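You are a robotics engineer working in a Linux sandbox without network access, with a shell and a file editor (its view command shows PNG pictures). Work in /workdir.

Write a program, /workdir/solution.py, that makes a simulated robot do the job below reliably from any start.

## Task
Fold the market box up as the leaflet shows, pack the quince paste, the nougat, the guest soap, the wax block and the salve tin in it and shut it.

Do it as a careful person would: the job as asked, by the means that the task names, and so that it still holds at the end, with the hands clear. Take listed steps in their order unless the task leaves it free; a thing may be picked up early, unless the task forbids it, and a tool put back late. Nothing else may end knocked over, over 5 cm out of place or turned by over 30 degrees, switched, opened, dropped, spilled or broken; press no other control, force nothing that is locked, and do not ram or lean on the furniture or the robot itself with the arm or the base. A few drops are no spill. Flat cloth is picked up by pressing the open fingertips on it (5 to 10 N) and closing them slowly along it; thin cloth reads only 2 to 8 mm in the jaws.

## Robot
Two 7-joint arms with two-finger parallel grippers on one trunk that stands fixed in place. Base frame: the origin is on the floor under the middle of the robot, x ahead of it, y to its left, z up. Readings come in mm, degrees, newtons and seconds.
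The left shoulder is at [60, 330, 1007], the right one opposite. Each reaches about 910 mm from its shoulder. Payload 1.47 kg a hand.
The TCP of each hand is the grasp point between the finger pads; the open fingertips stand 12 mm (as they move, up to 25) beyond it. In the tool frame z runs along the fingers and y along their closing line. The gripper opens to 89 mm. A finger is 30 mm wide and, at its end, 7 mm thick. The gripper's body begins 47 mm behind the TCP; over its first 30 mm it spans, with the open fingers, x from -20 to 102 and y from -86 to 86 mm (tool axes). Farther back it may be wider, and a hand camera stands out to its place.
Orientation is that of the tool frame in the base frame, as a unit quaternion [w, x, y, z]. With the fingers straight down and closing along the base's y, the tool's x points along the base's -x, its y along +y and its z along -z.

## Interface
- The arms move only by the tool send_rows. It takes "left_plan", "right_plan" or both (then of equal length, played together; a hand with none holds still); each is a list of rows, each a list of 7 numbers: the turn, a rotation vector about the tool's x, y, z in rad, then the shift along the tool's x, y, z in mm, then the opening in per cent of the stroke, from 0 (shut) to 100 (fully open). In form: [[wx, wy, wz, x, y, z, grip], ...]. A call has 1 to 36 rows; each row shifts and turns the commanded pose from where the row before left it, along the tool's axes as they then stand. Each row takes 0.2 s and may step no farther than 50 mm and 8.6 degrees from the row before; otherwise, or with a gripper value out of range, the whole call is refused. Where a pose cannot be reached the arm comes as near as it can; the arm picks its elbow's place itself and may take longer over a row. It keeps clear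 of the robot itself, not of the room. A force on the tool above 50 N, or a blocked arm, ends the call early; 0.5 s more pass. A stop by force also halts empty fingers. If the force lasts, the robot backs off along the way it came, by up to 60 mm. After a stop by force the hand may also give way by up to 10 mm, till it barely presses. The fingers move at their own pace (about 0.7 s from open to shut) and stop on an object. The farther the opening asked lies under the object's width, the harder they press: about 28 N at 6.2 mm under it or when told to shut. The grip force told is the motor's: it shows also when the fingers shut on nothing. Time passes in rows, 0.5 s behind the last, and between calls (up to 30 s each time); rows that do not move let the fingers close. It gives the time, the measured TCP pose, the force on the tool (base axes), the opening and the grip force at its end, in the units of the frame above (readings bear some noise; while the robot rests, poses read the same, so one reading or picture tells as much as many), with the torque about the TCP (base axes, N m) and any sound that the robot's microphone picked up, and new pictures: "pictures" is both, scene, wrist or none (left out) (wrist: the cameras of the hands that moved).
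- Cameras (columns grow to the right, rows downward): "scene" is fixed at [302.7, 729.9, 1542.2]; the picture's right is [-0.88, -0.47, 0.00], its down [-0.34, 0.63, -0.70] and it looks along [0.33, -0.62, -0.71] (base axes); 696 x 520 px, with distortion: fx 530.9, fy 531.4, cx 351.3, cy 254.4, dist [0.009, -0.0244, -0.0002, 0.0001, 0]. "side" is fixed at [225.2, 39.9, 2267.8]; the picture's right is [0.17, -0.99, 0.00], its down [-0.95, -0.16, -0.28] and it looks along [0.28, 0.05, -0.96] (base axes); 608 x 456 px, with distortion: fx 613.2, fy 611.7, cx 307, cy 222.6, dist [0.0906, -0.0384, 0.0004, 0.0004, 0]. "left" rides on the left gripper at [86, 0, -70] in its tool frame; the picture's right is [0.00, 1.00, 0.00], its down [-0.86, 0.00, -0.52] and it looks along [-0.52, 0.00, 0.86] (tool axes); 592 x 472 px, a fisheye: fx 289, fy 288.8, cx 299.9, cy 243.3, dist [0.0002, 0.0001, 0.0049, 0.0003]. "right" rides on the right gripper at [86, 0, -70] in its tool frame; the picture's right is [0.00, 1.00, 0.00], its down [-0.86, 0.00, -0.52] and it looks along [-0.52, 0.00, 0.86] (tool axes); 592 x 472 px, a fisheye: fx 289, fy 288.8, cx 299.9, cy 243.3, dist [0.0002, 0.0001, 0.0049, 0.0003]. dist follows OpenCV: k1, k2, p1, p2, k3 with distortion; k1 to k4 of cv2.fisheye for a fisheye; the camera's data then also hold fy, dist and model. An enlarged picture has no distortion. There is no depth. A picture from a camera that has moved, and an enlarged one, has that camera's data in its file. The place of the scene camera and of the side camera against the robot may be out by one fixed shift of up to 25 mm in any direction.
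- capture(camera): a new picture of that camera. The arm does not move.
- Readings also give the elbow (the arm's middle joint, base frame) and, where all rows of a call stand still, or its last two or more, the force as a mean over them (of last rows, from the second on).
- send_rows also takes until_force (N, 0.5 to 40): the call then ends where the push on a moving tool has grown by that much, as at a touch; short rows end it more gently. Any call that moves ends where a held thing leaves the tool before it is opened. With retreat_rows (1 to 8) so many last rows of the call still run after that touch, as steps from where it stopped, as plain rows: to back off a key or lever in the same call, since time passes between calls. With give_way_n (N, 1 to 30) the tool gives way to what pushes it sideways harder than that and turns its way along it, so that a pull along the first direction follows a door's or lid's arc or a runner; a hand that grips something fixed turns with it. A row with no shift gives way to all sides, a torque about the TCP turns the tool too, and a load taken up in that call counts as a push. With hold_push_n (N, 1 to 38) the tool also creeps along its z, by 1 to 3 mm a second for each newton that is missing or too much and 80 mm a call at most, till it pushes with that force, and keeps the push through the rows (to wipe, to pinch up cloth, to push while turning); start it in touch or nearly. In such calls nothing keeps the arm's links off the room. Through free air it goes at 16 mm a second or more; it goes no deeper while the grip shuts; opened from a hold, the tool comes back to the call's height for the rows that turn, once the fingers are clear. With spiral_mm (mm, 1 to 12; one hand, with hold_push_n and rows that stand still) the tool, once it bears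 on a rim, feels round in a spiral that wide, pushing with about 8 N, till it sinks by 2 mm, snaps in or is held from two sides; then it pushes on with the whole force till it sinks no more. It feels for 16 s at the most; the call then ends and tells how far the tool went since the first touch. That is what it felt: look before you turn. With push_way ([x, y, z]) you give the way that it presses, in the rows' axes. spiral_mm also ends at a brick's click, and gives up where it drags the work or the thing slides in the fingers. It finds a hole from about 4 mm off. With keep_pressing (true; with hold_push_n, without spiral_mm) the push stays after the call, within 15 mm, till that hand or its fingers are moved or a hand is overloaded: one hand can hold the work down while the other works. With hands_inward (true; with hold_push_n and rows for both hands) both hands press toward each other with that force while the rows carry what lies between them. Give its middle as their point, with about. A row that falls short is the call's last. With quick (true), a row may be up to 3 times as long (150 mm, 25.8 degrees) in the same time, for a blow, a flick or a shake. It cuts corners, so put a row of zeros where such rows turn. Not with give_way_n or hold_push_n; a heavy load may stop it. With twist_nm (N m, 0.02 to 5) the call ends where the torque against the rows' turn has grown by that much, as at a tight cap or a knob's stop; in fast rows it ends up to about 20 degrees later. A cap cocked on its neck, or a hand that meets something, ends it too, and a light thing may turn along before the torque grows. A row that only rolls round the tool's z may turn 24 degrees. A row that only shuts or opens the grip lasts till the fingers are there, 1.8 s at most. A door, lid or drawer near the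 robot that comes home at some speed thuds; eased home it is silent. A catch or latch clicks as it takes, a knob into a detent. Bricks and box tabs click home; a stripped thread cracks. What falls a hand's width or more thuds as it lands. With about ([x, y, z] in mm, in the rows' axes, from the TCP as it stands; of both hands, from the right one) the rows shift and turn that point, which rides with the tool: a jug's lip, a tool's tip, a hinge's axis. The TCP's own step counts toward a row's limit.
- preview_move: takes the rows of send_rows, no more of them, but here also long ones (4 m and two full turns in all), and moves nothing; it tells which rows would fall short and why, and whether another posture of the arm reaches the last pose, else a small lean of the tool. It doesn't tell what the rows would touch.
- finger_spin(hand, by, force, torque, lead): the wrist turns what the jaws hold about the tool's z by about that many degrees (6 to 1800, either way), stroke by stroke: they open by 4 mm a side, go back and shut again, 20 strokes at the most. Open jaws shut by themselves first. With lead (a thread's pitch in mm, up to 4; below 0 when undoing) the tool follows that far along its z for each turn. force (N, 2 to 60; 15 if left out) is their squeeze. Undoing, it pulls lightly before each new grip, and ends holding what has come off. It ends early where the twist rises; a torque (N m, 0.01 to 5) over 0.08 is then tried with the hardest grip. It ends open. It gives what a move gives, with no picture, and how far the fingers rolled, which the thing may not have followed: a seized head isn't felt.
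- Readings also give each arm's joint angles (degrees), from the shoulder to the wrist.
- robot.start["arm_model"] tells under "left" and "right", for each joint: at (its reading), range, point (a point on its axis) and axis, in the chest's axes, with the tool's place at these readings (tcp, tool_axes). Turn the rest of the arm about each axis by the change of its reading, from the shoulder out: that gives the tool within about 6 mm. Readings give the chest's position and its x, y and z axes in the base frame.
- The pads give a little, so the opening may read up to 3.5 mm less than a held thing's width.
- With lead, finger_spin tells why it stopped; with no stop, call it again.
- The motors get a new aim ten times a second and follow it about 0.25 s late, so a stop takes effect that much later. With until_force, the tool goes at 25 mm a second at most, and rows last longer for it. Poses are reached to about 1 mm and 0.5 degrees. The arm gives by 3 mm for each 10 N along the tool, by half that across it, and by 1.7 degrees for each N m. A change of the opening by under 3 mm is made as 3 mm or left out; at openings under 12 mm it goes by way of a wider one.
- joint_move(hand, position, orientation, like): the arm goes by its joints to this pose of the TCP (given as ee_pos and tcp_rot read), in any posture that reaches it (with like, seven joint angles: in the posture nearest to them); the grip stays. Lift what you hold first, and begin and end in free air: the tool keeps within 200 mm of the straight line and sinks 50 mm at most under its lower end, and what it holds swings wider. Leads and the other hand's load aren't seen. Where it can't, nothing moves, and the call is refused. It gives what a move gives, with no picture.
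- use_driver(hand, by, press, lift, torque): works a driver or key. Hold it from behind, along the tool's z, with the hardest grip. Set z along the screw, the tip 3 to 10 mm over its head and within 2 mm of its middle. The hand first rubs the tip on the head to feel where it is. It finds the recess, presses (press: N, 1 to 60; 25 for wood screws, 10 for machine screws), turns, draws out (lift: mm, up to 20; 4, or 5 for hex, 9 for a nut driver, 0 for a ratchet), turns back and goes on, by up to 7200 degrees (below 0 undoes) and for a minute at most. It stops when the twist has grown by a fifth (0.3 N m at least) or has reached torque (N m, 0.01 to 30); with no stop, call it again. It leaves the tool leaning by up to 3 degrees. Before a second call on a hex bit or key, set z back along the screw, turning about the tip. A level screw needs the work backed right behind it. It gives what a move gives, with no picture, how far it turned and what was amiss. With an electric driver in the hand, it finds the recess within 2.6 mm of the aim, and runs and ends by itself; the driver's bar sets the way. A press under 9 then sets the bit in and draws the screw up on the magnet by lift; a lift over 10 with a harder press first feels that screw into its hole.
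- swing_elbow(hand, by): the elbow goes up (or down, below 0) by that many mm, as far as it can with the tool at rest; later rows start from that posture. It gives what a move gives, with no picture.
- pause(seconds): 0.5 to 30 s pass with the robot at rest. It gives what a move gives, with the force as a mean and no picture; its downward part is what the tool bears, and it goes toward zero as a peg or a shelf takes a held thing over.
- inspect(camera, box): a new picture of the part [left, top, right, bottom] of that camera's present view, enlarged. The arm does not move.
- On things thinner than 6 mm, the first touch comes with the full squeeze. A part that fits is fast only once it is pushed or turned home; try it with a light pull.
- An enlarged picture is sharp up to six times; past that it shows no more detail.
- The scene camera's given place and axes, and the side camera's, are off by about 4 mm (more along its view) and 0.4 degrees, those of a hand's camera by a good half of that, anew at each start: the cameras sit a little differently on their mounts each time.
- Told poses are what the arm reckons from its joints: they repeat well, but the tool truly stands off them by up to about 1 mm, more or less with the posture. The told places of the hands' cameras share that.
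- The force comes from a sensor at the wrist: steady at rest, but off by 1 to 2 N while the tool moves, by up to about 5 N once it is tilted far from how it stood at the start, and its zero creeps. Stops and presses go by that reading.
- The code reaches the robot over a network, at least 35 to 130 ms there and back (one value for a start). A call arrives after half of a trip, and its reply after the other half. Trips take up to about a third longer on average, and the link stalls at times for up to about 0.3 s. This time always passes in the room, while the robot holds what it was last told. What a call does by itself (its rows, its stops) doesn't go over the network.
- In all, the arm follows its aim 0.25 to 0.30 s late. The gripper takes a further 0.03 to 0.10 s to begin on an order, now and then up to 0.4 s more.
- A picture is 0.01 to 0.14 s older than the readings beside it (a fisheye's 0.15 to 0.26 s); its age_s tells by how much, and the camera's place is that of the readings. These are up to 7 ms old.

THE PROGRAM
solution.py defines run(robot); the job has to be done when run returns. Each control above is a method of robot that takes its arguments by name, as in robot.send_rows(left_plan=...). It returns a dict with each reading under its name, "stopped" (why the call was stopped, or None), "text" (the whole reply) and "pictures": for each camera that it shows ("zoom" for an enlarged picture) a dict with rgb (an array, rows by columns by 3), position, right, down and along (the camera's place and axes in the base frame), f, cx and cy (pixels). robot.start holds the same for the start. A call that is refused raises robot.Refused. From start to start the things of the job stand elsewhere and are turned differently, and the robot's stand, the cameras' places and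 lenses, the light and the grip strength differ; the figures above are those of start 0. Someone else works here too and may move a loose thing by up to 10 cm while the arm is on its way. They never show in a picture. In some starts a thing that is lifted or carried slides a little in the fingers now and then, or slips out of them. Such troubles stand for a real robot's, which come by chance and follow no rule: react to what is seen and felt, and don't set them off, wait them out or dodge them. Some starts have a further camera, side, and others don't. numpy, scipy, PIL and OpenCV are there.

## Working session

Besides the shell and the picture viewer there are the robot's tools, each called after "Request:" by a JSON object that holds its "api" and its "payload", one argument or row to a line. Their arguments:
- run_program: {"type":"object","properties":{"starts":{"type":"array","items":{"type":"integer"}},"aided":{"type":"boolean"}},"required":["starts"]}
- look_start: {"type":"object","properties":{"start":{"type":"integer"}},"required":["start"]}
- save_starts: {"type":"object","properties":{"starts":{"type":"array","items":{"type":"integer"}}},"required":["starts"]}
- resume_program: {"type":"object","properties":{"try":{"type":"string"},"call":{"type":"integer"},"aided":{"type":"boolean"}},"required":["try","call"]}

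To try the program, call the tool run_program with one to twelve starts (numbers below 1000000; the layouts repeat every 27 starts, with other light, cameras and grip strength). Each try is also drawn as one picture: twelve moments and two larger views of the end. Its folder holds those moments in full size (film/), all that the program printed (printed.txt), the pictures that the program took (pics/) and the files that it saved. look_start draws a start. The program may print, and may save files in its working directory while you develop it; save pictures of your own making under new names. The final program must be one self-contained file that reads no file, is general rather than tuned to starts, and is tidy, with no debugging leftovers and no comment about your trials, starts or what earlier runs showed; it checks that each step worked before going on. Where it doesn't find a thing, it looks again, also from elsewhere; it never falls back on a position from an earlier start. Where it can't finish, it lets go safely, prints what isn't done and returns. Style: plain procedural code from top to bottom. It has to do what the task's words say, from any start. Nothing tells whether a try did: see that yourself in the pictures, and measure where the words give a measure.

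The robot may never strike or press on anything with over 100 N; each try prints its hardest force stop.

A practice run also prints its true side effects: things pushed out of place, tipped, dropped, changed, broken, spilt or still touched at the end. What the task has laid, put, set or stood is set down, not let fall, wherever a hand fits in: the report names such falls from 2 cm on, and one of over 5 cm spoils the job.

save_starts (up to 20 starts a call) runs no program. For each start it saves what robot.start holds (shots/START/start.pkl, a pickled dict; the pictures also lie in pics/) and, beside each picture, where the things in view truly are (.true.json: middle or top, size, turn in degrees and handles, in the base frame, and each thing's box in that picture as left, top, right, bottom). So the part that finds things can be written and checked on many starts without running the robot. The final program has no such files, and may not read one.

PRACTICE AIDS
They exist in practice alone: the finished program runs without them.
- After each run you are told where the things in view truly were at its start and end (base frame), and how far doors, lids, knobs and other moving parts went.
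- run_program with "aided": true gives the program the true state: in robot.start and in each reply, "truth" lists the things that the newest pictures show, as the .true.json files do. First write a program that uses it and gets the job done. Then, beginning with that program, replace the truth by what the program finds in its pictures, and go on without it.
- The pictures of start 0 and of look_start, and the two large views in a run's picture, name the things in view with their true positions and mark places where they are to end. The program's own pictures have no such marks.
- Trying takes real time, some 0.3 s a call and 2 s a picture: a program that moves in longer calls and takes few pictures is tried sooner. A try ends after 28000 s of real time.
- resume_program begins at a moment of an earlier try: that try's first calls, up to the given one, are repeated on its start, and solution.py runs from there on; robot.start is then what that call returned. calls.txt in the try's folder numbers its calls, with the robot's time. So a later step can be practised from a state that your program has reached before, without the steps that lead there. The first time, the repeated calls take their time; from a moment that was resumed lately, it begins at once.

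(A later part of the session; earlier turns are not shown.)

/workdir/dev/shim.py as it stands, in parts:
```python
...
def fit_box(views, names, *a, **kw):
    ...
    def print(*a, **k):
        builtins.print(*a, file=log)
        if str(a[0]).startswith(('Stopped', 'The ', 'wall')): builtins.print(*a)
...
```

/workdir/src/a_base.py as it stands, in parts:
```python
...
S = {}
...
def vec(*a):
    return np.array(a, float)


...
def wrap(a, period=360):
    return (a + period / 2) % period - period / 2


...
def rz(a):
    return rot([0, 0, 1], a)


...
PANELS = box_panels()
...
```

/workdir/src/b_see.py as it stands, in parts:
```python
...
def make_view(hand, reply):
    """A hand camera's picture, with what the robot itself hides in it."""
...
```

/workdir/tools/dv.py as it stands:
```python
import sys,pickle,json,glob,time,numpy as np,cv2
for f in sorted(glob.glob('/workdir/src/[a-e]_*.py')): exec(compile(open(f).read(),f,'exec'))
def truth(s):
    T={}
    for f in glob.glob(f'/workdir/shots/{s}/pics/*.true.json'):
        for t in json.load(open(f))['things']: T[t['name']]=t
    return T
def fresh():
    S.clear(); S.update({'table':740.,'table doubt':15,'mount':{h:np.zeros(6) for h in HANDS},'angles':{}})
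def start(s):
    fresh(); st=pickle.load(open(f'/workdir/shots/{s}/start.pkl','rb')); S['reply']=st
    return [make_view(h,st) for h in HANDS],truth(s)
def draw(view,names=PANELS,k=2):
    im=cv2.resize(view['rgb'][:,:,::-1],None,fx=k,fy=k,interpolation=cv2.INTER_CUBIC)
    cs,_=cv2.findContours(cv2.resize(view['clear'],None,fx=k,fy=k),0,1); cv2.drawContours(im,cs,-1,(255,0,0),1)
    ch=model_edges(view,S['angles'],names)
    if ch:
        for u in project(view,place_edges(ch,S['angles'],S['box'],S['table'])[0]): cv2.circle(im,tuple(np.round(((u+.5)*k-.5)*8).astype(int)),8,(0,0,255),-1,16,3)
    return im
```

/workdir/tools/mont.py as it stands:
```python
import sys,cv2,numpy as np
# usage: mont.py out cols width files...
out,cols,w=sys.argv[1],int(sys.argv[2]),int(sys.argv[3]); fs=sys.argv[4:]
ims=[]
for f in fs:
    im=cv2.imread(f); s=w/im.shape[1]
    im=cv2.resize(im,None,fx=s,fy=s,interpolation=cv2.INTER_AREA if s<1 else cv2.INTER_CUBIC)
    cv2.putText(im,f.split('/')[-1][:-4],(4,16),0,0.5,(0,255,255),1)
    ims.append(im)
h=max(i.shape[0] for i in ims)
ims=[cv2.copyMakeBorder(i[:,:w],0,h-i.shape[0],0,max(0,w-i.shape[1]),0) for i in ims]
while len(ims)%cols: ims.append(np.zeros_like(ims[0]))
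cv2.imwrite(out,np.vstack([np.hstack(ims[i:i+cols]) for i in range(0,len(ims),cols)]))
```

Request:
{"api": "run_program", "payload": {
  "starts": [0,2,12,11],
  "aided": true
}}

```text
start 0: the program ran to its end; ended at 49 s after 29 calls; force stops 1, the hardest at 50 N; side effects: none; picture: runs/038_start0/film.png
truly, at the start (base frame, mm): market box middle [598.0, 13.0, 741.0], turned -31.0 degrees; quince paste middle [572.0, -224.0, 750.0], turned 167.0 degrees; market box inside top [599.0, 14.0, 742.0], turned -31.0 degrees; nougat middle [752.0, -178.0, 750.0], turned -158.0 degrees; guest soap middle [674.0, -334.0, 750.0], turned 112.0 degrees; wax block middle [673.0, 368.0, 750.0], turned 31.0 degrees; salve tin middle [662.0, 502.0, 750.0], turned 63.0 degrees; market box left side middle [503.0, 71.0, 741.0], turned to -0.0 degrees (shut 90.0, open 0.0); market box left back ear middle [553.0, 152.0, 741.0], turned to 0.0 degrees (shut 90.0, open 0.0); market box left front ear middle [452.0, -12.0, 741.0], turned to -0.0 degrees (shut 90.0, open 0.0); market box left lid wing middle [611.0, 229.0, 741.0], turned to 0.0 degrees (shut 90.0, open 0.0); market box back wall middle [648.0, 95.0, 741.0], turned to -0.0 degrees (shut 90.0, open 0.0); market box front wall middle [548.0, -69.0, 741.0], turned to -0.0 degrees (shut 90.0, open 0.0); market box lid middle [696.0, 173.0, 741.0], turned to 0.0 degrees (shut 90.0, open 0.0); market box wall top middle [533.0, -93.0, 741.0], turned to -0.0 degrees (shut 90.0, open 0.0); market box inner wall middle [519.0, -117.0, 741.0], turned to -0.0 degrees (shut 90.0, open 0.0)
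truly, at the end (base frame, mm): market box middle [562.0, 16.0, 741.0], turned -43.0 degrees; quince paste middle [571.0, -248.0, 750.0], turned -171.0 degrees; market box inside top [563.0, 17.0, 743.0], turned -43.0 degrees; nougat middle [752.0, -178.0, 750.0], turned -158.0 degrees; guest soap middle [674.0, -334.0, 750.0], turned 112.0 degrees; wax block middle [673.0, 368.0, 750.0], turned 31.0 degrees; salve tin middle [662.0, 502.0, 750.0], turned 63.0 degrees; market box left back ear middle [545.0, 161.0, 741.0], turned to -0.0 degrees (shut 90.0, open 0.0); market box left lid wing middle [617.0, 225.0, 741.0], turned to -0.0 degrees (shut 90.0, open 0.0); market box inner wall middle [459.0, -96.0, 741.0], turned to 0.0 degrees (shut 90.0, open 0.0); market box left side middle [480.0, 92.0, 741.0], turned to -0.0 degrees (shut 90.0, open 0.0); market box right front ear middle [578.0, -131.0, 741.0], turned to 0.0 degrees (shut 90.0, open 0.0); market box wall top middle [477.0, -75.0, 741.0], turned to -0.0 degrees (shut 90.0, open 0.0); market box front wall middle [496.0, -55.0, 741.0], turned to 0.0 degrees (shut 90.0, open 0.0); market box lid middle [689.0, 154.0, 741.0], turned to 0.0 degrees (shut 90.0, open 0.0); market box back wall middle [627.0, 86.0, 741.0], turned to -0.0 degrees (shut 90.0, open 0.0)
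truly, parts that move: market box left side turns from 90 (shut) to 0 (open) degrees: -0 at the start, -0 to -0 on the way, -0 at the end; market box left back ear turns from 90 (shut) to 0 (open) degrees: 0 at the start, -0.1 to 0 on the way, -0 at the end; market box left front ear turns from 90 (shut) to 0 (open) degrees: -0 at the start, -0 to -0 on the way, 0 at the end; market box left lid wing turns from 90 (shut) to 0 (open) degrees: 0 at the start, -0.1 to 0 on the way, -0 at the end; market box back wall turns from 90 (shut) to 0 (open) degrees: -0 at the start, -0.1 to -0 on the way, -0 at the end; market box front wall turns from 90 (shut) to 0 (open) degrees: -0 at the start, -0 to -0 on the way, 0 at the end; market box lid turns from 90 (shut) to 0 (open) degrees: 0 at the start, 0 to 0.1 on the way, 0 at the end; market box wall top turns from 90 (shut) to 0 (open) degrees: -0 at the start, -0 to -0 on the way, -0 at the end
Stopped: stopped in row 12 (right hand): the force on the tool passed its limit at 50 N (the readings are from after the stop); the commanded pose is now the measured one. Not done: bringing the blank to the table's edge, folding up the side walls, folding in the ears, folding and locking the front wall, folding up the back wall, folding the lid's flap, folding the lid's wings, setting the box back on the table, packing the goods, shutting the box.
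wall 130 sim 49

start 2: the program ran to its end; ended at 245 s after 156 calls; force stops 0; side effects: none; picture: runs/038_start2/film.png
truly, at the start (base frame, mm): market box middle [583.0, 140.0, 741.0], turned 143.0 degrees; quince paste middle [482.0, -309.0, 750.0], turned 31.0 degrees; market box inside top [582.0, 139.0, 742.0], turned 143.0 degrees; nougat middle [602.0, -261.0, 750.0], turned -73.0 degrees; guest soap middle [681.0, -291.0, 750.0], turned -156.0 degrees; wax block middle [498.0, 378.0, 750.0], turned -94.0 degrees; salve tin middle [556.0, 549.0, 750.0], turned -21.0 degrees; market box lid flap middle [419.0, -80.0, 741.0], turned to 0.0 degrees (shut 90.0, open 0.0); market box right front ear middle [552.0, 284.0, 741.0], turned to -0.0 degrees (shut 90.0, open 0.0); market box left lid wing middle [550.0, -74.0, 741.0], turned to 0.0 degrees (shut 90.0, open 0.0); market box right side middle [494.0, 207.0, 741.0], turned to 0.0 degrees (shut 90.0, open 0.0); market box lid middle [471.0, -10.0, 741.0], turned to -0.0 degrees (shut 90.0, open 0.0); market box right lid wing middle [388.0, 48.0, 741.0], turned to 0.0 degrees (shut 90.0, open 0.0); market box right back ear middle [437.0, 130.0, 741.0], turned to 0.0 degrees (shut 90.0, open 0.0); market box front wall middle [641.0, 217.0, 741.0], turned to -0.0 degrees (shut 90.0, open 0.0); market box wall top middle [658.0, 239.0, 741.0], turned to -0.0 degrees (shut 90.0, open 0.0)
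truly, at the end (base frame, mm): market box middle [514.0, 93.0, 741.0], turned -165.0 degrees; quince paste middle [482.0, -309.0, 750.0], turned 31.0 degrees; market box inside top [515.0, 92.0, 743.0], turned -165.0 degrees; nougat middle [602.0, -261.0, 750.0], turned -73.0 degrees; guest soap middle [681.0, -291.0, 750.0], turned -156.0 degrees; wax block middle [498.0, 378.0, 750.0], turned -94.0 degrees; salve tin middle [556.0, 549.0, 750.0], turned -21.0 degrees; market box inner wall middle [474.0, 240.0, 741.0], turned to 0.0 degrees (shut 90.0, open 0.0); market box wall top middle [482.0, 213.0, 741.0], turned to 0.0 degrees (shut 90.0, open 0.0); market box front wall middle [489.0, 186.0, 741.0], turned to 0.0 degrees (shut 90.0, open 0.0); market box right front ear middle [381.0, 158.0, 741.0], turned to 0.3 degrees (shut 90.0, open 0.0); market box left front ear middle [596.0, 216.0, 741.0], turned to 0.1 degrees (shut 90.0, open 0.0); market box lid flap middle [586.0, -172.0, 741.0], turned to 0.0 degrees (shut 90.0, open 0.0); market box right lid wing middle [466.0, -117.0, 741.0], turned to 0.0 degrees (shut 90.0, open 0.0); market box right side middle [407.0, 64.0, 741.0], turned to -0.2 degrees (shut 90.0, open 0.0); market box lid middle [563.0, -88.0, 741.0], turned to 0.1 degrees (shut 90.0, open 0.0)
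truly, parts that move: market box lid flap turns from 90 (shut) to 0 (open) degrees: 0 at the start, 0 to 0 on the way, 0 at the end; market box right front ear turns from 90 (shut) to 0 (open) degrees: -0 at the start, -0 to 0.3 on the way, 0.3 at the end; market box left lid wing turns from 90 (shut) to 0 (open) degrees: 0 at the start, 0 to 0 on the way, 0 at the end; market box right side turns from 90 (shut) to 0 (open) degrees: 0 at the start, -0.2 to 0 on the way, -0.2 at the end; market box lid turns from 90 (shut) to 0 (open) degrees: -0 at the start, -0 to 0.1 on the way, 0.1 at the end; market box right lid wing turns from 90 (shut) to 0 (open) degrees: 0 at the start, 0 to 0 on the way, 0 at the end; market box right back ear turns from 90 (shut) to 0 (open) degrees: 0 at the start, 0 to 0.1 on the way, 0.1 at the end; market box front wall turns from 90 (shut) to 0 (open) degrees: -0 at the start, -0 to -0 on the way, 0 at the end
Stopped: the blank could not be brought to the table's edge. Not done: bringing the blank to the table's edge, folding up the side walls, folding in the ears, folding and locking the front wall, folding up the back wall, folding the lid's flap, folding the lid's wings, setting the box back on the table, packing the goods, shutting the box.
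wall 727 sim 245

start 12: the program ran to its end; ended at 294 s after 185 calls; force stops 0; side effects: none; picture: runs/038_start12/film.png
truly, at the start (base frame, mm): market box middle [653.0, 74.0, 741.0], turned 31.0 degrees; quince paste middle [563.0, -210.0, 750.0], turned 101.0 degrees; market box inside top [652.0, 75.0, 742.0], turned 31.0 degrees; nougat middle [693.0, -190.0, 750.0], turned 17.0 degrees; guest soap middle [697.0, -341.0, 750.0], turned 135.0 degrees; wax block middle [899.0, 391.0, 750.0], turned 7.0 degrees; salve tin middle [586.0, 478.0, 750.0], turned 147.0 degrees; market box left lid wing middle [467.0, 185.0, 741.0], turned to 0.0 degrees (shut 90.0, open 0.0); market box left back ear middle [508.0, 98.0, 741.0], turned to 0.0 degrees (shut 90.0, open 0.0); market box lid middle [556.0, 234.0, 741.0], turned to -0.0 degrees (shut 90.0, open 0.0); market box lid flap middle [511.0, 309.0, 741.0], turned to 0.0 degrees (shut 90.0, open 0.0); market box back wall middle [603.0, 156.0, 741.0], turned to -0.0 degrees (shut 90.0, open 0.0); market box left side middle [557.0, 16.0, 741.0], turned to 0.0 degrees (shut 90.0, open 0.0); market box left front ear middle [607.0, -67.0, 741.0], turned to -0.0 degrees (shut 90.0, open 0.0); market box right lid wing middle [641.0, 289.0, 741.0], turned to 0.0 degrees (shut 90.0, open 0.0); market box right back ear middle [699.0, 213.0, 741.0], turned to 0.0 degrees (shut 90.0, open 0.0)
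truly, at the end (base frame, mm): market box middle [545.0, -9.0, 741.0], turned -80.0 degrees; quince paste middle [570.0, -355.0, 750.0], turned 87.0 degrees; market box inside top [546.0, -9.0, 743.0], turned -80.0 degrees; nougat middle [660.0, -232.0, 750.0], turned 6.0 degrees; guest soap middle [697.0, -341.0, 750.0], turned 135.0 degrees; wax block middle [899.0, 391.0, 750.0], turned 7.0 degrees; salve tin middle [586.0, 478.0, 750.0], turned 147.0 degrees; market box right front ear middle [468.0, -135.0, 741.0], turned to 0.1 degrees (shut 90.0, open 0.0); market box right side middle [563.0, -119.0, 741.0], turned to 0.3 degrees (shut 90.0, open 0.0); market box left front ear middle [431.0, 85.0, 742.0], turned to 0.5 degrees (shut 90.0, open 0.0); market box left side middle [526.0, 101.0, 741.0], turned to 0.0 degrees (shut 90.0, open 0.0); market box left back ear middle [620.0, 117.0, 741.0], turned to -0.1 degrees (shut 90.0, open 0.0); market box inner wall middle [395.0, -34.0, 738.0], turned to -1.3 degrees (shut 90.0, open 0.0); market box wall top middle [423.0, -30.0, 740.0], turned to -1.4 degrees (shut 90.0, open 0.0); market box front wall middle [450.0, -25.0, 740.0], turned to -1.6 degrees (shut 90.0, open 0.0); market box right back ear middle [657.0, -103.0, 742.0], turned to 0.5 degrees (shut 90.0, open 0.0)
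truly, parts that move: market box left lid wing turns from 90 (shut) to 0 (open) degrees: 0 at the start, -0.1 to 0.2 on the way, -0.1 at the end; market box left back ear turns from 90 (shut) to 0 (open) degrees: 0 at the start, -0.1 to 0.2 on the way, -0.1 at the end; market box lid turns from 90 (shut) to 0 (open) degrees: -0 at the start, -0 to 0.2 on the way, 0.2 at the end; market box lid flap turns from 90 (shut) to 0 (open) degrees: 0 at the start, 0 to 0 on the way, 0 at the end; market box back wall turns from 90 (shut) to 0 (open) degrees: -0 at the start, -0.1 to -0 on the way, -0.1 at the end; market box left side turns from 90 (shut) to 0 (open) degrees: 0 at the start, -0.4 to 0.1 on the way, 0 at the end; market box left front ear turns from 90 (shut) to 0 (open) degrees: -0 at the start, -0 to 1.7 on the way, 0.5 at the end; market box right lid wing turns from 90 (shut) to 0 (open) degrees: 0 at the start, 0 to 0.4 on the way, 0.4 at the end
Stopped: the blank could not be brought to the table's edge. Not done: bringing the blank to the table's edge, folding up the side walls, folding in the ears, folding and locking the front wall, folding up the back wall, folding the lid's flap, folding the lid's wings, setting the box back on the table, packing the goods, shutting the box.
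wall 866 sim 294

start 11: the program ran to its end; ended at 93 s after 55 calls; force stops 1, the hardest at 50 N; side effects: none; picture: runs/038_start11/film.png
truly, at the start (base frame, mm): market box middle [490.0, -111.0, 741.0], turned 12.0 degrees; quince paste middle [719.0, -424.0, 750.0], turned -180.0 degrees; market box inside top [490.0, -109.0, 742.0], turned 12.0 degrees; nougat middle [677.0, -297.0, 750.0], turned 27.0 degrees; guest soap middle [630.0, -427.0, 750.0], turned -119.0 degrees; wax block middle [499.0, 371.0, 750.0], turned -34.0 degrees; salve tin middle [502.0, 265.0, 750.0], turned -16.0 degrees; market box right lid wing middle [550.0, 97.0, 741.0], turned to 0.0 degrees (shut 90.0, open 0.0); market box right back ear middle [579.0, 6.0, 741.0], turned to 0.0 degrees (shut 90.0, open 0.0); market box lid flap middle [433.0, 158.0, 741.0], turned to 0.0 degrees (shut 90.0, open 0.0); box leaflet middle [856.0, 14.0, 873.0], turned -90.0 degrees; market box lid middle [451.0, 73.0, 741.0], turned to -0.0 degrees (shut 90.0, open 0.0); market box left front ear middle [401.0, -229.0, 741.0], turned to -0.0 degrees (shut 90.0, open 0.0); market box back wall middle [470.0, -17.0, 741.0], turned to -0.0 degrees (shut 90.0, open 0.0); market box left side middle [381.0, -134.0, 741.0], turned to -0.0 degrees (shut 90.0, open 0.0); market box inner wall middle [522.0, -259.0, 741.0], turned to -0.0 degrees (shut 90.0, open 0.0)
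truly, at the end (base frame, mm): market box middle [462.0, -38.0, 741.0], turned -41.0 degrees; quince paste middle [719.0, -424.0, 750.0], turned -180.0 degrees; market box inside top [463.0, -37.0, 743.0], turned -41.0 degrees; nougat middle [677.0, -297.0, 750.0], turned 27.0 degrees; guest soap middle [630.0, -427.0, 750.0], turned -119.0 degrees; wax block middle [499.0, 371.0, 750.0], turned -34.0 degrees; salve tin middle [502.0, 265.0, 750.0], turned -16.0 degrees; market box right front ear middle [482.0, -184.0, 741.0], turned to 0.2 degrees (shut 90.0, open 0.0); market box left lid wing middle [512.0, 173.0, 741.0], turned to -0.0 degrees (shut 90.0, open 0.0); market box inner wall middle [362.0, -152.0, 741.0], turned to 0.1 degrees (shut 90.0, open 0.0); market box wall top middle [380.0, -131.0, 741.0], turned to -0.1 degrees (shut 90.0, open 0.0); market box front wall middle [399.0, -110.0, 741.0], turned to 0.0 degrees (shut 90.0, open 0.0); market box left back ear middle [442.0, 107.0, 741.0], turned to 0.0 degrees (shut 90.0, open 0.0); market box right side middle [546.0, -111.0, 741.0], turned to 0.1 degrees (shut 90.0, open 0.0); market box lid flap middle [644.0, 169.0, 741.0], turned to 0.1 degrees (shut 90.0, open 0.0); market box lid middle [586.0, 103.0, 741.0], turned to 0.0 degrees (shut 90.0, open 0.0)
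truly, parts that move: market box right lid wing turns from 90 (shut) to 0 (open) degrees: 0 at the start, 0 to 0 on the way, 0 at the end; market box right back ear turns from 90 (shut) to 0 (open) degrees: 0 at the start, -0.2 to 0.1 on the way, 0.1 at the end; market box lid flap turns from 90 (shut) to 0 (open) degrees: 0 at the start, 0 to 0.1 on the way, 0.1 at the end; market box lid turns from 90 (shut) to 0 (open) degrees: -0 at the start, -0 to 0.1 on the way, 0 at the end; market box left front ear turns from 90 (shut) to 0 (open) degrees: -0 at the start, -0 to -0 on the way, -0 at the end; market box back wall turns from 90 (shut) to 0 (open) degrees: -0 at the start, -0.1 to -0 on the way, -0 at the end; market box left side turns from 90 (shut) to 0 (open) degrees: -0 at the start, -0 to -0 on the way, 0 at the end; market box inner wall turns from 90 (shut) to 0 (open) degrees: -0 at the start, -0 to 0.1 on the way, 0.1 at the end
Stopped: stopped in row 13 (left hand): the force on the tool passed its limit at 50 N (the readings are from after the stop); the commanded pose is now the measured one. Not done: bringing the blank to the table's edge, folding up the side walls, folding in the ears, folding and locking the front wall, folding up the back wall, folding the lid's flap, folding the lid's wings, setting the box back on the table, packing the goods, shutting the box.
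wall 278 sim 93
```

```bash
cd /workdir; cut -c1-210 runs/038_start0/log.txt | head -36; echo; cut -c1-190 runs/038_start11/log.txt | sed -n 4,48p;  echo; cut -c1-190 runs/038_start2/log.txt | sed -n 4,32p
```

```text
==== STEP 0 survey after call 0  wall 0
#1 4s survey_views L[601,450,379] F[0,0,0] g88.8 R[600,-400,378] F[0,0,0] g88.8 
#4 6s survey_views L[599,191,347] F[0,0,0] g88.8 R[602,-132,348] F[0,0,-1] g88.8 
   fit find_blank L1 0.98 [599.8, 13.7, -31.4] z740.3 moved [-0.2, 0.6, -0.5] err(1.2,1.5,-0.4) tilt0 
   edge [4.11e+02 2.00e-03] qu[574, -224, 167] err(2.1,-0.3,-0) z750 tilt0 no[753, -178, 22] err(1.5,-0.2,0) z750 tilt0 wa[673, 369, 2] err(0.1,0.7,1) z750 tilt0 sa[663, 503, -4] err(1.1,0.9,-7) z750 tilt0 gu[6
==== STEP 1 bring_blank after call 6  wall 30
#7 17s take R[95,-222,53] F[0,0,0] g60.0 
   see L2 qu[573, -225, 167] err(0.8,-0.9,-0) z750 tilt0
#9 19s take R[99,-217,25] F[0,0,0] g60.0 
#10 20s take R[101,-218,6] F[0,0,0] g60.0 
#11 22s take R[101,-217,8] F[0,0,0] g40.7 
#12 23s take R[101,-217,8] F[0,0,0] g36.1 
#13 24s shift_good R[112,-238,13] F[0,0,-1] g36.1 
#14 26s set_down R[113,-238,8] F[0,0,0] g36.1 stopped in row 2 (right hand): touch
#15 27s shift_good R[113,-238,10] F[0,0,0] g49.9 
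#16 28s shift_good R[113,-238,62] F[0,0,0] g49.9 
   see L3 qu[572, -248, 9] err(1.0,-0.4,-0) z750 tilt0
#18 32s guide_blank L[-134,136,26] F[0,0,0] g0.0 R[98,-153,27] F[0,0,0] g0.0 
   fit guide_blank L4 0.86 [598.7, 13.0, -31.3] z740.3 moved [-1.1, -0.6, 0.0] err(0.6,0.4,-0.3) tilt0 
#21 34s guide_blank L[-135,137,6] F[0,0,0] g0.0 R[100,-154,7] F[0,0,0] g0.0 
#22 36s guide_blank L[-135,137,-1] F[0,0,0] g0.0 stopped in row 4 (left hand): touch
#23 37s guide_blank R[100,-154,0] F[0,0,0] g0.0 stopped in row 5 (right hand): touch
#24 40s guide_blank L[-124,140,-1] F[0,0,0] g0.0 R[-71,-207,-1] F[0,0,1] g0.0 stops so far: 1, the hardest at 50 N | stopped in row 12 (right hand): the force on the tool passed its limit at 50 N (the readings 
Traceback (most recent call last):
  File "solution.py", line 1218, in bring_blank
    guide_blank(corners[:4 if pairs[0] == pairs[1] else 2], PAIRS[pairs[0]])
    ~~~~~~~~~~~^^^^^^^^^^^^^^^^^^^^^^^^^^^^^^^^^^^^^^^^^^^^^^^^^^^^^^^^^^^^^
  File "solution.py", line 1192, in guide_blank
    go(**{h: [at(h, q, level[h] - 1.5) for q in poses] for h in HANDS}, step=25, turn=5, rest=1)
    ~~^^^^^^^^^^^^^^^^^^^^^^^^^^^^^^^^^^^^^^^^^^^^^^^^^^^^^^^^^^^^^^^^^^^^^^^^^^^^^^^^^^^^^^^^^^
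  File "solution.py", line 677, in go
    raise Stuck(stop)
<run_path>.Stuck: stopped in row 12 (right hand): the force on the tool passed its limit at 50 N (the readings are from after the stop); the commanded pose is now the measured one
Stopped: stopped in row 12 (right hand): the force on the tool passed its limit at 50 N (the readings are from after the stop); the commanded pose is now the measured one. Not done: bringing the blank to the ta
#26 42s withdraw L[-123,141,1] F[0,0,6] g13.6 stops so far: 1, the hardest at 50 N
#27 45s withdraw L[-327,211,238] F[0,0,0] g0.0 stops so far: 1, the hardest at 50 N

   fit find_blank L1 0.99 [487.4, -110.8, 12.0] z738.1 moved [-1.7, -1.2, 0.0] err(-2.5,0.8,0.0) tilt0 
   edge [3.59e+02 2.00e-03] wa[497, 370, -2] err(-2.2,-0.7,2) z750 tilt0 sa[500, 264, 1] err(-2.3,-0.7,2) z750 tilt0 qu[717, -424, 1] err(-2.3,0.3,1) z750 tilt0 no[674, -298, 27] err(-3.4,-0
==== STEP 1 bring_blank after call 6  wall 34
#7 20s guide_blank L[134,137,27] F[0,0,0] g0.0 R[-100,-152,26] F[0,0,0] g0.0 
   fit guide_blank L2 0.64 [489.5, -109.2, 12.3] z738.1 moved [2.1, 1.6, 0.3] err(-0.1,1.9,0.3) tilt0 
#10 24s survey_views L[228,521,379] F[0,0,0] g88.8 R[44,-306,380] F[0,0,0] g88.8 
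#13 27s survey_views L[173,270,348] F[0,0,0] g88.8 R[102,-45,349] F[0,0,0] g88.8 
   fit find_blank L4 0.99 [487.4, -110.6, 11.9] z738.2 moved [0.1, 0.2, -0.1] err(-2.5,0.9,-0.1) tilt0 
#16 35s guide_blank L[135,135,25] F[0,0,0] g0.0 R[-100,-150,26] F[0,0,0] g0.0 
   fit guide_blank L5 0.54 [489.7, -109.4, 12.3] z738.2 moved [2.3, 1.2, 0.4] err(0.0,1.6,0.3) tilt0 
#19 39s survey_views L[227,523,377] F[0,0,0] g88.8 R[45,-308,377] F[0,-1,0] g88.8 
#22 42s survey_views L[172,271,348] F[0,0,0] g88.8 R[102,-45,350] F[0,0,0] g88.8 
   fit find_blank L7 0.99 [487.0, -110.7, 12.0] z738.2 moved [-0.5, -0.1, 0.0] err(-2.8,0.9,0.0) tilt0 
#25 50s guide_blank L[135,137,26] F[0,0,0] g0.0 R[-99,-151,25] F[0,0,0] g0.0 
   fit guide_blank L8 0.60 [489.8, -109.1, 12.3] z738.2 moved [2.8, 1.6, 0.3] err(0.2,1.9,0.3) tilt0 
#28 54s survey_views L[229,523,375] F[0,0,0] g88.8 R[46,-308,377] F[0,0,0] g88.8 
#31 57s survey_views L[173,269,347] F[0,0,0] g88.8 R[102,-45,349] F[0,0,0] g88.8 
   fit find_blank L10 0.99 [487.5, -110.9, 12.1] z738.1 moved [0.5, 0.0, 0.1] err(-2.4,0.6,0.1) tilt0 
#34 65s guide_blank L[134,138,26] F[0,0,0] g0.0 R[-98,-152,25] F[0,0,0] g0.0 
   fit guide_blank L11 0.67 [489.5, -109.3, 12.4] z738.1 moved [2.1, 1.6, 0.3] err(-0.1,1.7,0.4) tilt0 
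#37 66s guide_blank L[134,137,7] F[0,0,0] g0.0 R[-99,-154,7] F[0,0,0] g0.0 
#38 68s guide_blank L[135,138,2] F[0,0,0] g0.0 stopped in row 4 (left hand): touch
#39 69s guide_blank R[-99,-154,1] F[0,0,1] g0.0 stopped in row 4 (right hand): touch
#40 73s guide_blank L[164,80,4] F[0,2,5] g0.0 R[-167,-40,-1] F[0,0,0] g0.0 
#41 74s guide_blank L[167,79,66] F[0,0,0] g0.0 R[-171,-40,70] F[0,0,0] g0.0 
   fit guide_blank L12 0.91 [474.3, -75.9, -17.8] z739.9 moved [3.4, 2.6, 2.4] err(0.9,1.5,0.2) tilt0 
#44 77s guide_blank L[-135,138,26] F[0,0,0] g0.0 R[100,-153,26] F[1,0,0] g0.0 
   fit guide_blank L13 0.73 [474.4, -75.9, -17.8] z739.9 moved [0.1, -0.1, -0.0] err(1.0,1.4,0.2) tilt0 
#47 79s guide_blank L[-134,137,7] F[0,0,0] g0.0 R[99,-153,7] F[0,0,0] g0.0 
#48 80s guide_blank L[-135,138,0] F[-1,0,1] g0.0 stopped in row 5 (left hand): touch
#49 82s guide_blank R[99,-153,-1] F[0,0,0] g0.0 stopped in row 5 (right hand): touch
#50 85s guide_blank L[-86,215,0] F[-1,-1,4] g0.0 R[-31,-133,2] F[-1,0,2] g0.0 stops so far: 1, the hardest at 50 N | stopped in row 13 (left hand): the force on the tool passed its limit at 
Traceback (most recent call last):
  File "solution.py", line 1218, in bring_blank
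    guide_blank(corners[:4 if pairs[0] == pairs[1] else 2], PAIRS[pairs[0]])
    ~~~~~~~~~~~^^^^^^^^^^^^^^^^^^^^^^^^^^^^^^^^^^^^^^^^^^^^^^^^^^^^^^^^^^^^^
  File "solution.py", line 1192, in guide_blank
    go(**{h: [at(h, q, level[h] - 1.5) for q in poses] for h in HANDS}, step=25, turn=5, rest=1)
    ~~^^^^^^^^^^^^^^^^^^^^^^^^^^^^^^^^^^^^^^^^^^^^^^^^^^^^^^^^^^^^^^^^^^^^^^^^^^^^^^^^^^^^^^^^^^
  File "solution.py", line 677, in go
    raise Stuck(stop)
<run_path>.Stuck: stopped in row 13 (left hand): the force on the tool passed its limit at 50 N (the readings are from after the stop); the commanded pose is now the measured one
Stopped: stopped in row 13 (left hand): the force on the tool passed its limit at 50 N (the readings are from after the stop); the commanded pose is now the measured one. Not done: bringing 
#52 86s withdraw L[-85,214,0] F[0,-2,2] g13.6 stops so far: 1, the hardest at 50 N
#53 89s withdraw L[-177,404,240] F[0,0,0] g0.0 stops so far: 1, the hardest at 50 N

   fit find_blank L1 0.99 [582.8, 137.6, 143.2] z740.9 moved [0.9, -2.1, -0.3] err(-1.2,2.0,0.2) tilt0 
   edge [ 4.11e+02 -2.00e-03] wa[498, 379, -8] err(0.1,0.8,-4) z750 tilt0 sa[556, 547, 7] err(0.2,-2.0,-2) z750 tilt0 qu[482, -311, 31] err(0.1,-2.0,0) z750 tilt0 no[602, -262, 107] err(0.1,
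==== STEP 1 bring_blank after call 6  wall 30
#7 19s guide_blank L[97,-154,27] F[0,0,0] g0.0 R[-133,137,26] F[0,0,0] g0.0 
   fit guide_blank L2 0.89 [583.5, 140.0, 143.3] z740.9 moved [0.7, 2.4, 0.1] err(-0.4,-0.3,0.3) tilt0 
#10 21s guide_blank L[99,-154,6] F[0,0,0] g0.0 R[-135,138,6] F[0,0,0] g0.0 
#11 23s guide_blank L[99,-153,-1] F[0,0,1] g0.0 stopped in row 5 (left hand): touch
#12 24s guide_blank R[-135,138,-1] F[0,0,0] g0.0 stopped in row 5 (right hand): touch
#13 28s guide_blank L[206,74,-3] F[0,0,0] g0.0 R[-147,57,1] F[-2,3,8] g0.0 
#14 30s guide_blank L[210,75,70] F[0,0,0] g0.0 R[-147,53,67] F[0,0,0] g0.0 
   fit guide_blank L3 0.72 [513.8, 93.1, -164.8] z739.9 moved [6.4, -1.6, -3.6] err(0.2,-0.2,0.2) tilt0 
#17 33s guide_blank L[-99,-154,25] F[0,0,0] g0.0 R[134,137,25] F[0,0,0] g0.0 
   fit guide_blank L4 0.63 [514.0, 93.6, -164.3] z739.9 moved [0.2, 0.4, 0.5] err(-0.1,-0.6,0.7) tilt0 
#20 37s survey_views L[-179,-319,377] F[0,0,0] g88.8 R[52,499,378] F[0,0,0] g88.8 
#23 40s survey_views L[-111,-71,349] F[0,0,0] g88.8 R[-23,240,349] F[0,0,0] g88.8 
   fit find_blank L6 1.00 [514.7, 91.7, -164.8] z740.0 moved [0.3, 0.4, -0.1] err(-0.3,1.5,0.2) tilt0 
#26 47s guide_blank L[-97,-151,24] F[0,0,0] g0.0 R[134,136,25] F[0,0,0] g0.0 
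   fit guide_blank L7 0.46 [514.0, 93.0, -164.3] z740.0 moved [-0.7, 1.3, 0.6] err(-0.0,0.0,0.7) tilt0 
#29 51s survey_views L[-180,-320,378] F[0,0,0] g88.8 R[50,498,377] F[0,0,0] g88.8 
#32 54s survey_views L[-109,-69,348] F[0,0,0] g88.8 R[-22,239,347] F[0,-1,0] g88.8 
   fit find_blank L9 1.00 [514.6, 91.9, -164.8] z740.0 moved [0.2, 0.1, 0.0] err(-0.3,1.2,0.2) tilt0 
#35 61s guide_blank L[-99,-154,26] F[0,0,0] g0.0 R[133,135,26] F[0,0,0] g0.0 
   fit guide_blank L10 0.46 [514.0, 93.1, -164.2] z740.0 moved [-0.7, 1.2, 0.6] err(0.0,-0.1,0.8) tilt0 
#38 65s survey_views L[-180,-319,377] F[0,0,0] g88.8 R[53,498,378] F[0,0,0] g88.8 
#41 68s survey_views L[-108,-72,346] F[0,0,0] g88.8 R[-22,241,347] F[0,0,0] g88.8 
   fit find_blank L12 1.00 [514.6, 91.6, -164.8] z740.1 moved [-0.1, -0.2, 0.0] err(-0.2,1.5,0.2) tilt0 
#44 75s guide_blank L[-99,-152,26] F[0,0,0] g0.0 R[134,138,24] F[0,0,0] g0.0 
   fit guide_blank L13 0.51 [513.9, 93.1, -164.3] z740.1 moved [-0.7, 1.5, 0.4] err(0.1,-0.1,0.7) tilt0 
#47 79s survey_views L[-180,-318,378] F[0,0,0] g88.8 R[50,497,378] F[0,0,0] g88.8 
```

```bash
cd /workdir; ls runs/038_start0/film runs/038_start0/pics | tr '\n' ' '; cut -c1-170 runs/038_start12/log.txt | grep -v "survey_views\|find_blank" | sed -n 3,75p | grep -v "take\|shift_good\|set_down"; python3 tools/mont.py view/a.png 3 560 runs/038_start0/pics/*020_right.png runs/038_start0/pics/*025_scene.png runs/038_start11/pics/*051_scene.png runs/038_start2/pics/*028_left.png runs/038_start2/pics/*027_left.png  runs/038_start2/pics/*028_right.png 2>&1 | tail -1
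```

```text
runs/038_start0/film: 00_0s.png 01_6s.png 02_17s.png 03_17s.png 04_23s.png 05_28s.png 06_34s.png 07_40s.png 08_40s.png 09_40s.png 10_46s.png 11_49s.png  runs/038_start0/pics: 000_left.json 000_left.png 000_right.json 000_right.png 000_scene.json 000_scene.png 000_side.json 000_side.png 002_left.json 002_left.png 003_right.json 003_right.png 006_left.json 006_left.png 007_right.json 007_right.png 010_right.json 010_right.png 020_right.json 020_right.png 023_left.json 023_left.png 024_right.json 024_right.png 031_scene.json 031_scene.png ==== STEP 1 bring_blank after call 6  wall 33
   see L2 no[693, -189, 17] err(0.5,1.1,0) z750 tilt0
#14 27s lost R[-155,-267,141] F[0,0,0] g88.9 
   see L3 no[660, -231, 6] err(0.4,1.1,-0) z750 tilt0
   see L4 qu[564, -209, 100] err(0.6,0.8,-1) z750 tilt0
   see L5 qu[571, -355, 87] err(1.1,0.3,0) z750 tilt0
#27 46s guide_blank L[134,136,26] F[0,0,0] g0.0 R[-98,-155,29] F[0,0,1] g0.0 
   fit guide_blank L6 0.54 [650.6, 73.3, 31.2] z740.2 moved [-2.2, 1.0, 0.1] err(-2.5,0.7,0.2) tilt0 
#36 60s guide_blank L[135,138,26] F[0,0,0] g0.0 R[-96,-154,31] F[0,0,2] g0.0 
   fit guide_blank L9 0.46 [653.0, 71.7, 31.5] z740.3 moved [-0.4, -0.7, 0.5] err(-1.1,-2.0,0.5) tilt0 
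#45 76s guide_blank L[135,137,27] F[0,0,0] g0.0 R[-99,-152,26] F[0,0,0] g0.0 
   fit guide_blank L12 0.64 [651.0, 72.9, 31.2] z740.1 moved [-1.6, 0.5, 0.1] err(-2.3,0.1,0.2) tilt0 
#54 91s guide_blank L[134,138,25] F[0,0,0] g0.0 R[-99,-154,26] F[0,0,0] g0.0 
   fit guide_blank L15 0.73 [651.0, 72.6, 31.3] z740.1 moved [-1.6, 0.4, 0.1] err(-2.4,-0.2,0.3) tilt0 
#57 94s guide_blank L[134,137,7] F[0,0,0] g0.0 R[-99,-152,6] F[0,0,0] g0.0 
#58 95s guide_blank L[135,138,0] F[0,0,1] g0.0 stopped in row 5 (left hand): touch
#59 97s guide_blank R[-98,-153,-1] F[0,0,1] g0.0 stopped in row 5 (right hand): touch
#60 100s guide_blank L[142,47,2] F[2,3,8] g0.0 R[-207,91,-4] F[0,0,0] g0.0 
#61 101s guide_blank L[143,42,66] F[0,-1,0] g0.0 R[-212,91,70] F[0,0,0] g0.0 
   fit guide_blank L16 0.40 [584.8, 130.0, -23.6] z739.6 moved [8.3, 3.4, 4.7] err(-2.4,0.1,-1.6) tilt0 
#70 115s guide_blank L[-135,137,26] F[0,0,0] g0.0 R[99,-153,28] F[0,0,0] g0.0 
   fit guide_blank L19 0.59 [585.8, 128.6, -22.4] z739.7 moved [-3.6, 0.7, 0.0] err(-0.9,-0.8,-0.4) tilt0 
#79 128s guide_blank L[-135,136,25] F[1,0,0] g0.0 R[99,-153,28] F[0,0,0] g0.0 
   fit guide_blank L22 0.59 [586.1, 128.2, -22.4] z739.8 moved [-3.0, 0.3, 0.2] err(-0.6,-1.1,-0.4) tilt0 
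#88 142s guide_blank L[-133,136,26] F[0,0,0] g0.0 R[99,-154,27] F[0,0,0] g0.0 
   fit guide_blank L25 0.59 [585.9, 128.4, -22.4] z739.9 moved [-2.7, 0.4, 0.1] err(-0.8,-1.0,-0.4) tilt0 
#97 156s guide_blank L[-134,135,26] F[0,0,0] g0.0 R[99,-153,26] F[0,0,0] g0.0 
   fit guide_blank L28 0.59 [585.8, 128.6, -22.4] z740.0 moved [-2.9, 0.6, 0.1] err(-0.9,-0.8,-0.4) tilt0 
#106 171s guide_blank L[-134,137,26] F[0,0,0] g0.0 R[100,-152,27] F[0,0,0] g0.0 
   fit guide_blank L31 0.69 [586.0, 128.7, -22.5] z740.1 moved [-2.9, 0.7, -0.0] err(-0.8,-0.7,-0.5) tilt0 
#109 173s guide_blank L[-134,137,7] F[0,0,0] g0.0 R[98,-153,6] F[0,0,0] g0.0 
#110 174s guide_blank L[-134,137,0] F[0,0,0] g0.0 stopped in row 5 (left hand): touch
#111 176s guide_blank R[98,-153,-1] F[0,0,0] g0.0 stopped in row 4 (right hand): touch
#112 182s guide_blank L[66,26,2] F[-4,2,10] g0.0 R[-108,-279,-3] F[0,0,0] g0.0 
#113 183s guide_blank L[67,32,66] F[0,0,0] g0.0 R[-109,-281,70] F[0,0,0] g0.0 
   fit guide_blank L32 0.22 [519.9, 11.1, -90.0] z739.5 moved [-5.1, 6.4, -0.1] err(-26.0,-55.3,-27.0) tilt0 
#122 196s guide_blank L[-134,138,25] F[1,0,0] g0.0 R[97,-153,25] F[0,0,0] g0.0 
   fit guide_blank L35 0.66 [581.0, 13.7, -62.5] z739.6 moved [-0.9, 2.6, 0.3] err(-0.6,0.3,0.5) tilt0 
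#125 199s guide_blank L[-133,137,7] F[1,1,0] g0.0 R[98,-154,7] F[0,0,0] g0.0 
#126 200s guide_blank L[-134,137,0] F[0,0,0] g0.0 stopped in row 5 (left hand): touch
#127 202s guide_blank R[98,-154,-6] F[0,0,0] g0.0 
#128 206s guide_blank L[-66,122,2] F[-3,1,7] g0.0 R[-4,-225,-1] F[0,0,0] g0.0 
#129 208s guide_blank L[-69,123,66] F[1,1,0] g0.0 R[-3,-229,70] F[0,0,0] g0.0 
   fit guide_blank L36 0.26 [519.7, 8.9, -90.7] z739.6 moved [-5.3, 4.1, -0.9] err(-18.8,-26.4,-10.7) tilt0 
#138 220s guide_blank L[-135,139,30] F[1,1,2] g0.0 R[98,-152,27] F[0,0,0] g0.0 
   fit guide_blank L39 0.63 [550.9, -4.0, -79.4] z739.7 moved [-0.2, 3.1, 0.4] err(-0.6,2.1,0.6) tilt0 
#147 234s guide_blank L[-133,138,29] F[0,0,0] g0.0 R[99,-154,25] F[0,0,0] g0.0 
   fit guide_blank L42 0.65 [550.6, -5.0, -79.7] z739.8 moved [0.1, 2.7, 0.1] err(0.3,1.6,0.3) tilt0 
#150 236s guide_blank L[-135,136,5] F[0,0,0] g0.0 R[99,-153,6] F[0,0,0] g0.0 
#151 238s guide_blank L[-134,137,0] F[0,1,0] g0.0 stopped in row 4 (left hand): touch
#152 239s guide_blank R[99,-153,-6] F[0,0,0] g0.0 
#153 244s guide_blank L[-111,129,0] F[-1,1,5] g0.0 R[50,-183,-1] F[0,0,0] g0.0 
#154 246s guide_blank L[-114,130,68] F[0,0,0] g0.0 R[53,-186,70] F[0,0,0] g0.0 
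   fit guide_blank L43 0.26 [520.5, 7.6, -91.3] z739.7 moved [-4.5, 3.2, -1.4] err(-20.6,-21.2,-11.3) tilt0 
#163 260s guide_blank L[-133,139,27] F[0,0,0] g0.0 R[98,-153,24] F[0,0,0] g0.0 
   fit guide_blank L46 0.54 [544.9, -8.8, -80.1] z739.7 moved [-1.1, 1.9, 0.4] err(-0.2,-0.1,-0.1) tilt0 
#172 275s guide_blank L[-134,137,27] F[0,0,0] g0.0 R[97,-153,24] F[0,0,0] g0.0 
   fit guide_blank L49 0.59 [544.8, -8.8, -80.0] z739.8 moved [-1.2, 2.2, 0.4] err(-0.2,-0.2,-0.0) tilt0 
AttributeError: 'NoneType' object has no attribute 'shape'
```

```bash
cd /workdir; sed -n 1,14p runs/038_start0/calls.txt | cut -c1-100; cat >> tools/dv.py <<'E'
def looks(run):
    d=glob.glob('/workdir/runs/%s*'%run)[0]; LK=pickle.load(open(d+'/looks.pkl','rb'))
    pics={}
    for f in glob.glob(d+'/pics/*.json'):
        if 'true' in f or 'scene' in f or 'side' in f or 'zoom' in f: continue
        pics.setdefault(tuple(np.round(json.load(open(f))['position'],1)),[]).append(f[:-4]+'png')
    for k in LK:
        k['files']=[]
        for h,n,c in k['cams']:
            fs=sorted(pics[tuple(np.round(c['position'],1))]); k['files'].append(fs[0])
            if len(fs)>1: pics[tuple(np.round(c['position'],1))]=fs[1:]
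    return LK
def load(k):
    import copy
    S.clear(); S.update(copy.deepcopy(k['S'])); V=[]
    for (h,n,c),f in zip(k['cams'],k['files']):
        r=dict(S['reply'],pictures={h:dict(c,rgb=cv2.imread(f)[:,:,::-1].copy())}); V.append(make_view(h,r))
    return V,k['T']
def sheet(ims,cols,out='view/a.png'):
    ims=list(ims)
    while len(ims)%cols: ims.append(ims[0]*0)
    cv2.imwrite('/workdir/'+out,np.vstack([np.hstack(ims[i:i+cols]) for i in range(0,len(ims),cols)]))
def boxerr(T):
    b=T['market box']; e=rz(-b['yaw'])@vec(*(S['box'][:2]-b['centre'][:2]),0); return vec(e[0],e[1],wrap(S['box'][2]-b['yaw'])).round(1)
E
python3 - <<'E'
exec(open('/workdir/tools/dv.py').read())
ims=[]
for run,i in (('038_start2',7),('038_start12',6)):
    V,T=load(looks(run)[i]); print(fit_box(V,PANELS,reaches=(14,7,4,2)),boxerr(T),S['mount'])
    ims+=[cv2.resize(draw(v),None,fx=.7,fy=.7,interpolation=cv2.INTER_AREA) for v in V]
sheet(ims,2)
E
```

```text
1 3.8 s send_rows
2 4.2 s capture
3 4.2 s capture
4 6.4 s send_rows
5 6.8 s capture
6 6.9 s capture
7 16.7 s send_rows
8 17.0 s capture
9 18.9 s send_rows
10 20.1 s send_rows
11 21.5 s send_rows
12 22.6 s send_rows
13 24.3 s send_rows
14 25.5 s send_rows
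0.4632352941176471 [-0.   0.   0.7] {'left': array([ 1.27607494, -0.29282138, -0.25233639, -0.25495807,  0.13692213,
        0.18009764]), 'right': array([ 1.2963713 , -0.80449515,  0.5669323 , -0.10078167,  0.14034436,
        0.12232997])}
0.5436241610738255 [-2.5  0.7  0.2] {'left': array([ 0.25964844,  2.15673583, -0.19364693, -0.15643855,  0.11413022,
       -0.26119385]), 'right': array([ 0.25043708,  0.83299875,  2.00749828, -0.05069799,  0.09761053,
        0.03167744])}
```

View /workdir/view/a.png

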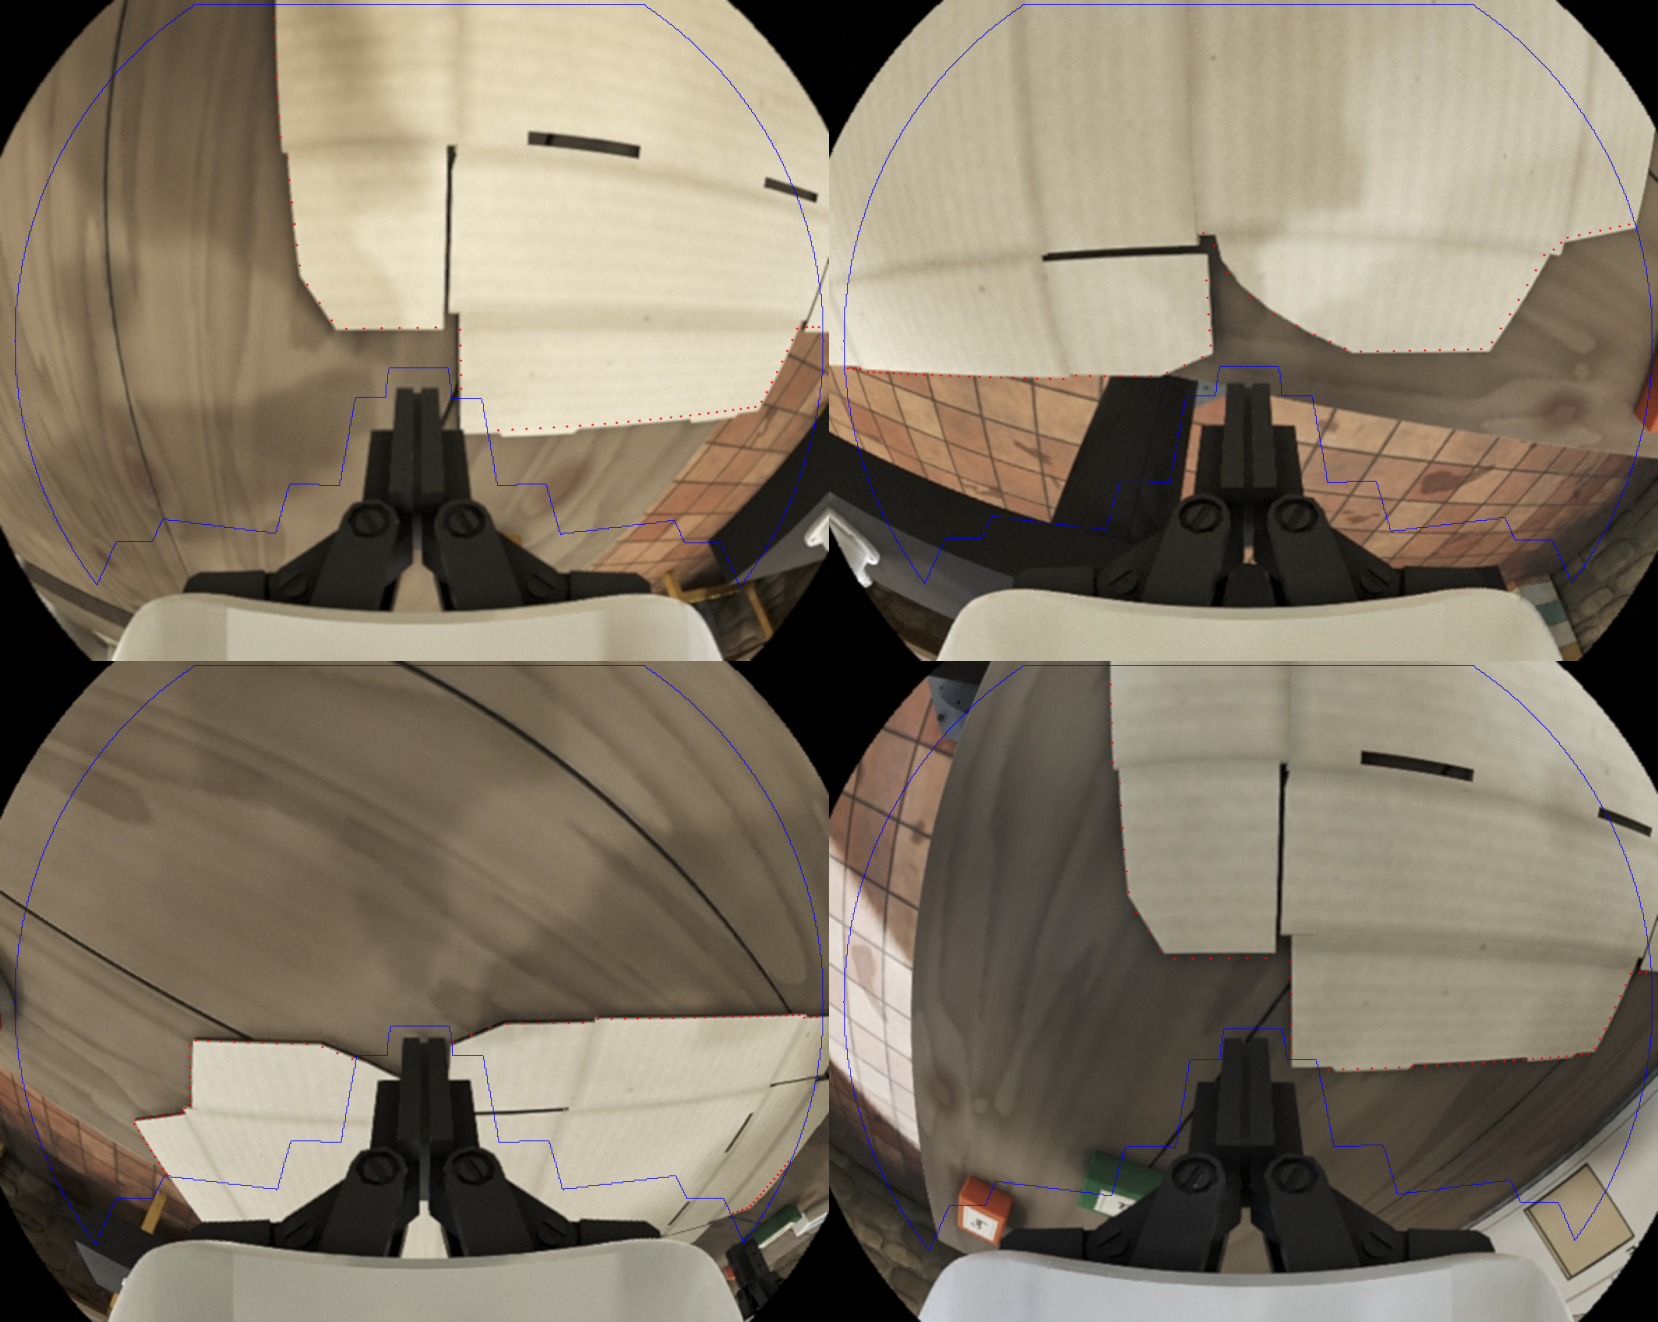

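```bash
cd /workdir; python3 - <<'E'
exec(open('/workdir/tools/dv.py').read())
def crop(f,P,r=110):
    im=cv2.imread(f); c=json.load(open(f[:-3]+'json')); d=np.array(P)-c['position']
    u=int(c['cx']+c['f']*(d@c['right'])/(d@c['along'])); v=int(c['cy']+c['f']*(d@c['down'])/(d@c['along']))
    return cv2.resize(cv2.getRectSubPix(im,(2*r+60,2*r),(u,v)),None,fx=2.5,fy=2.5,interpolation=cv2.INTER_CUBIC)
sheet([crop('runs/038_start0/pics/031_scene.png',(540,0,740)),crop(glob.glob('runs/038_start11/pics/0[1-9]*_scene.png')[0],(450,20,740))],2)
E
```

```text
(no output)
```

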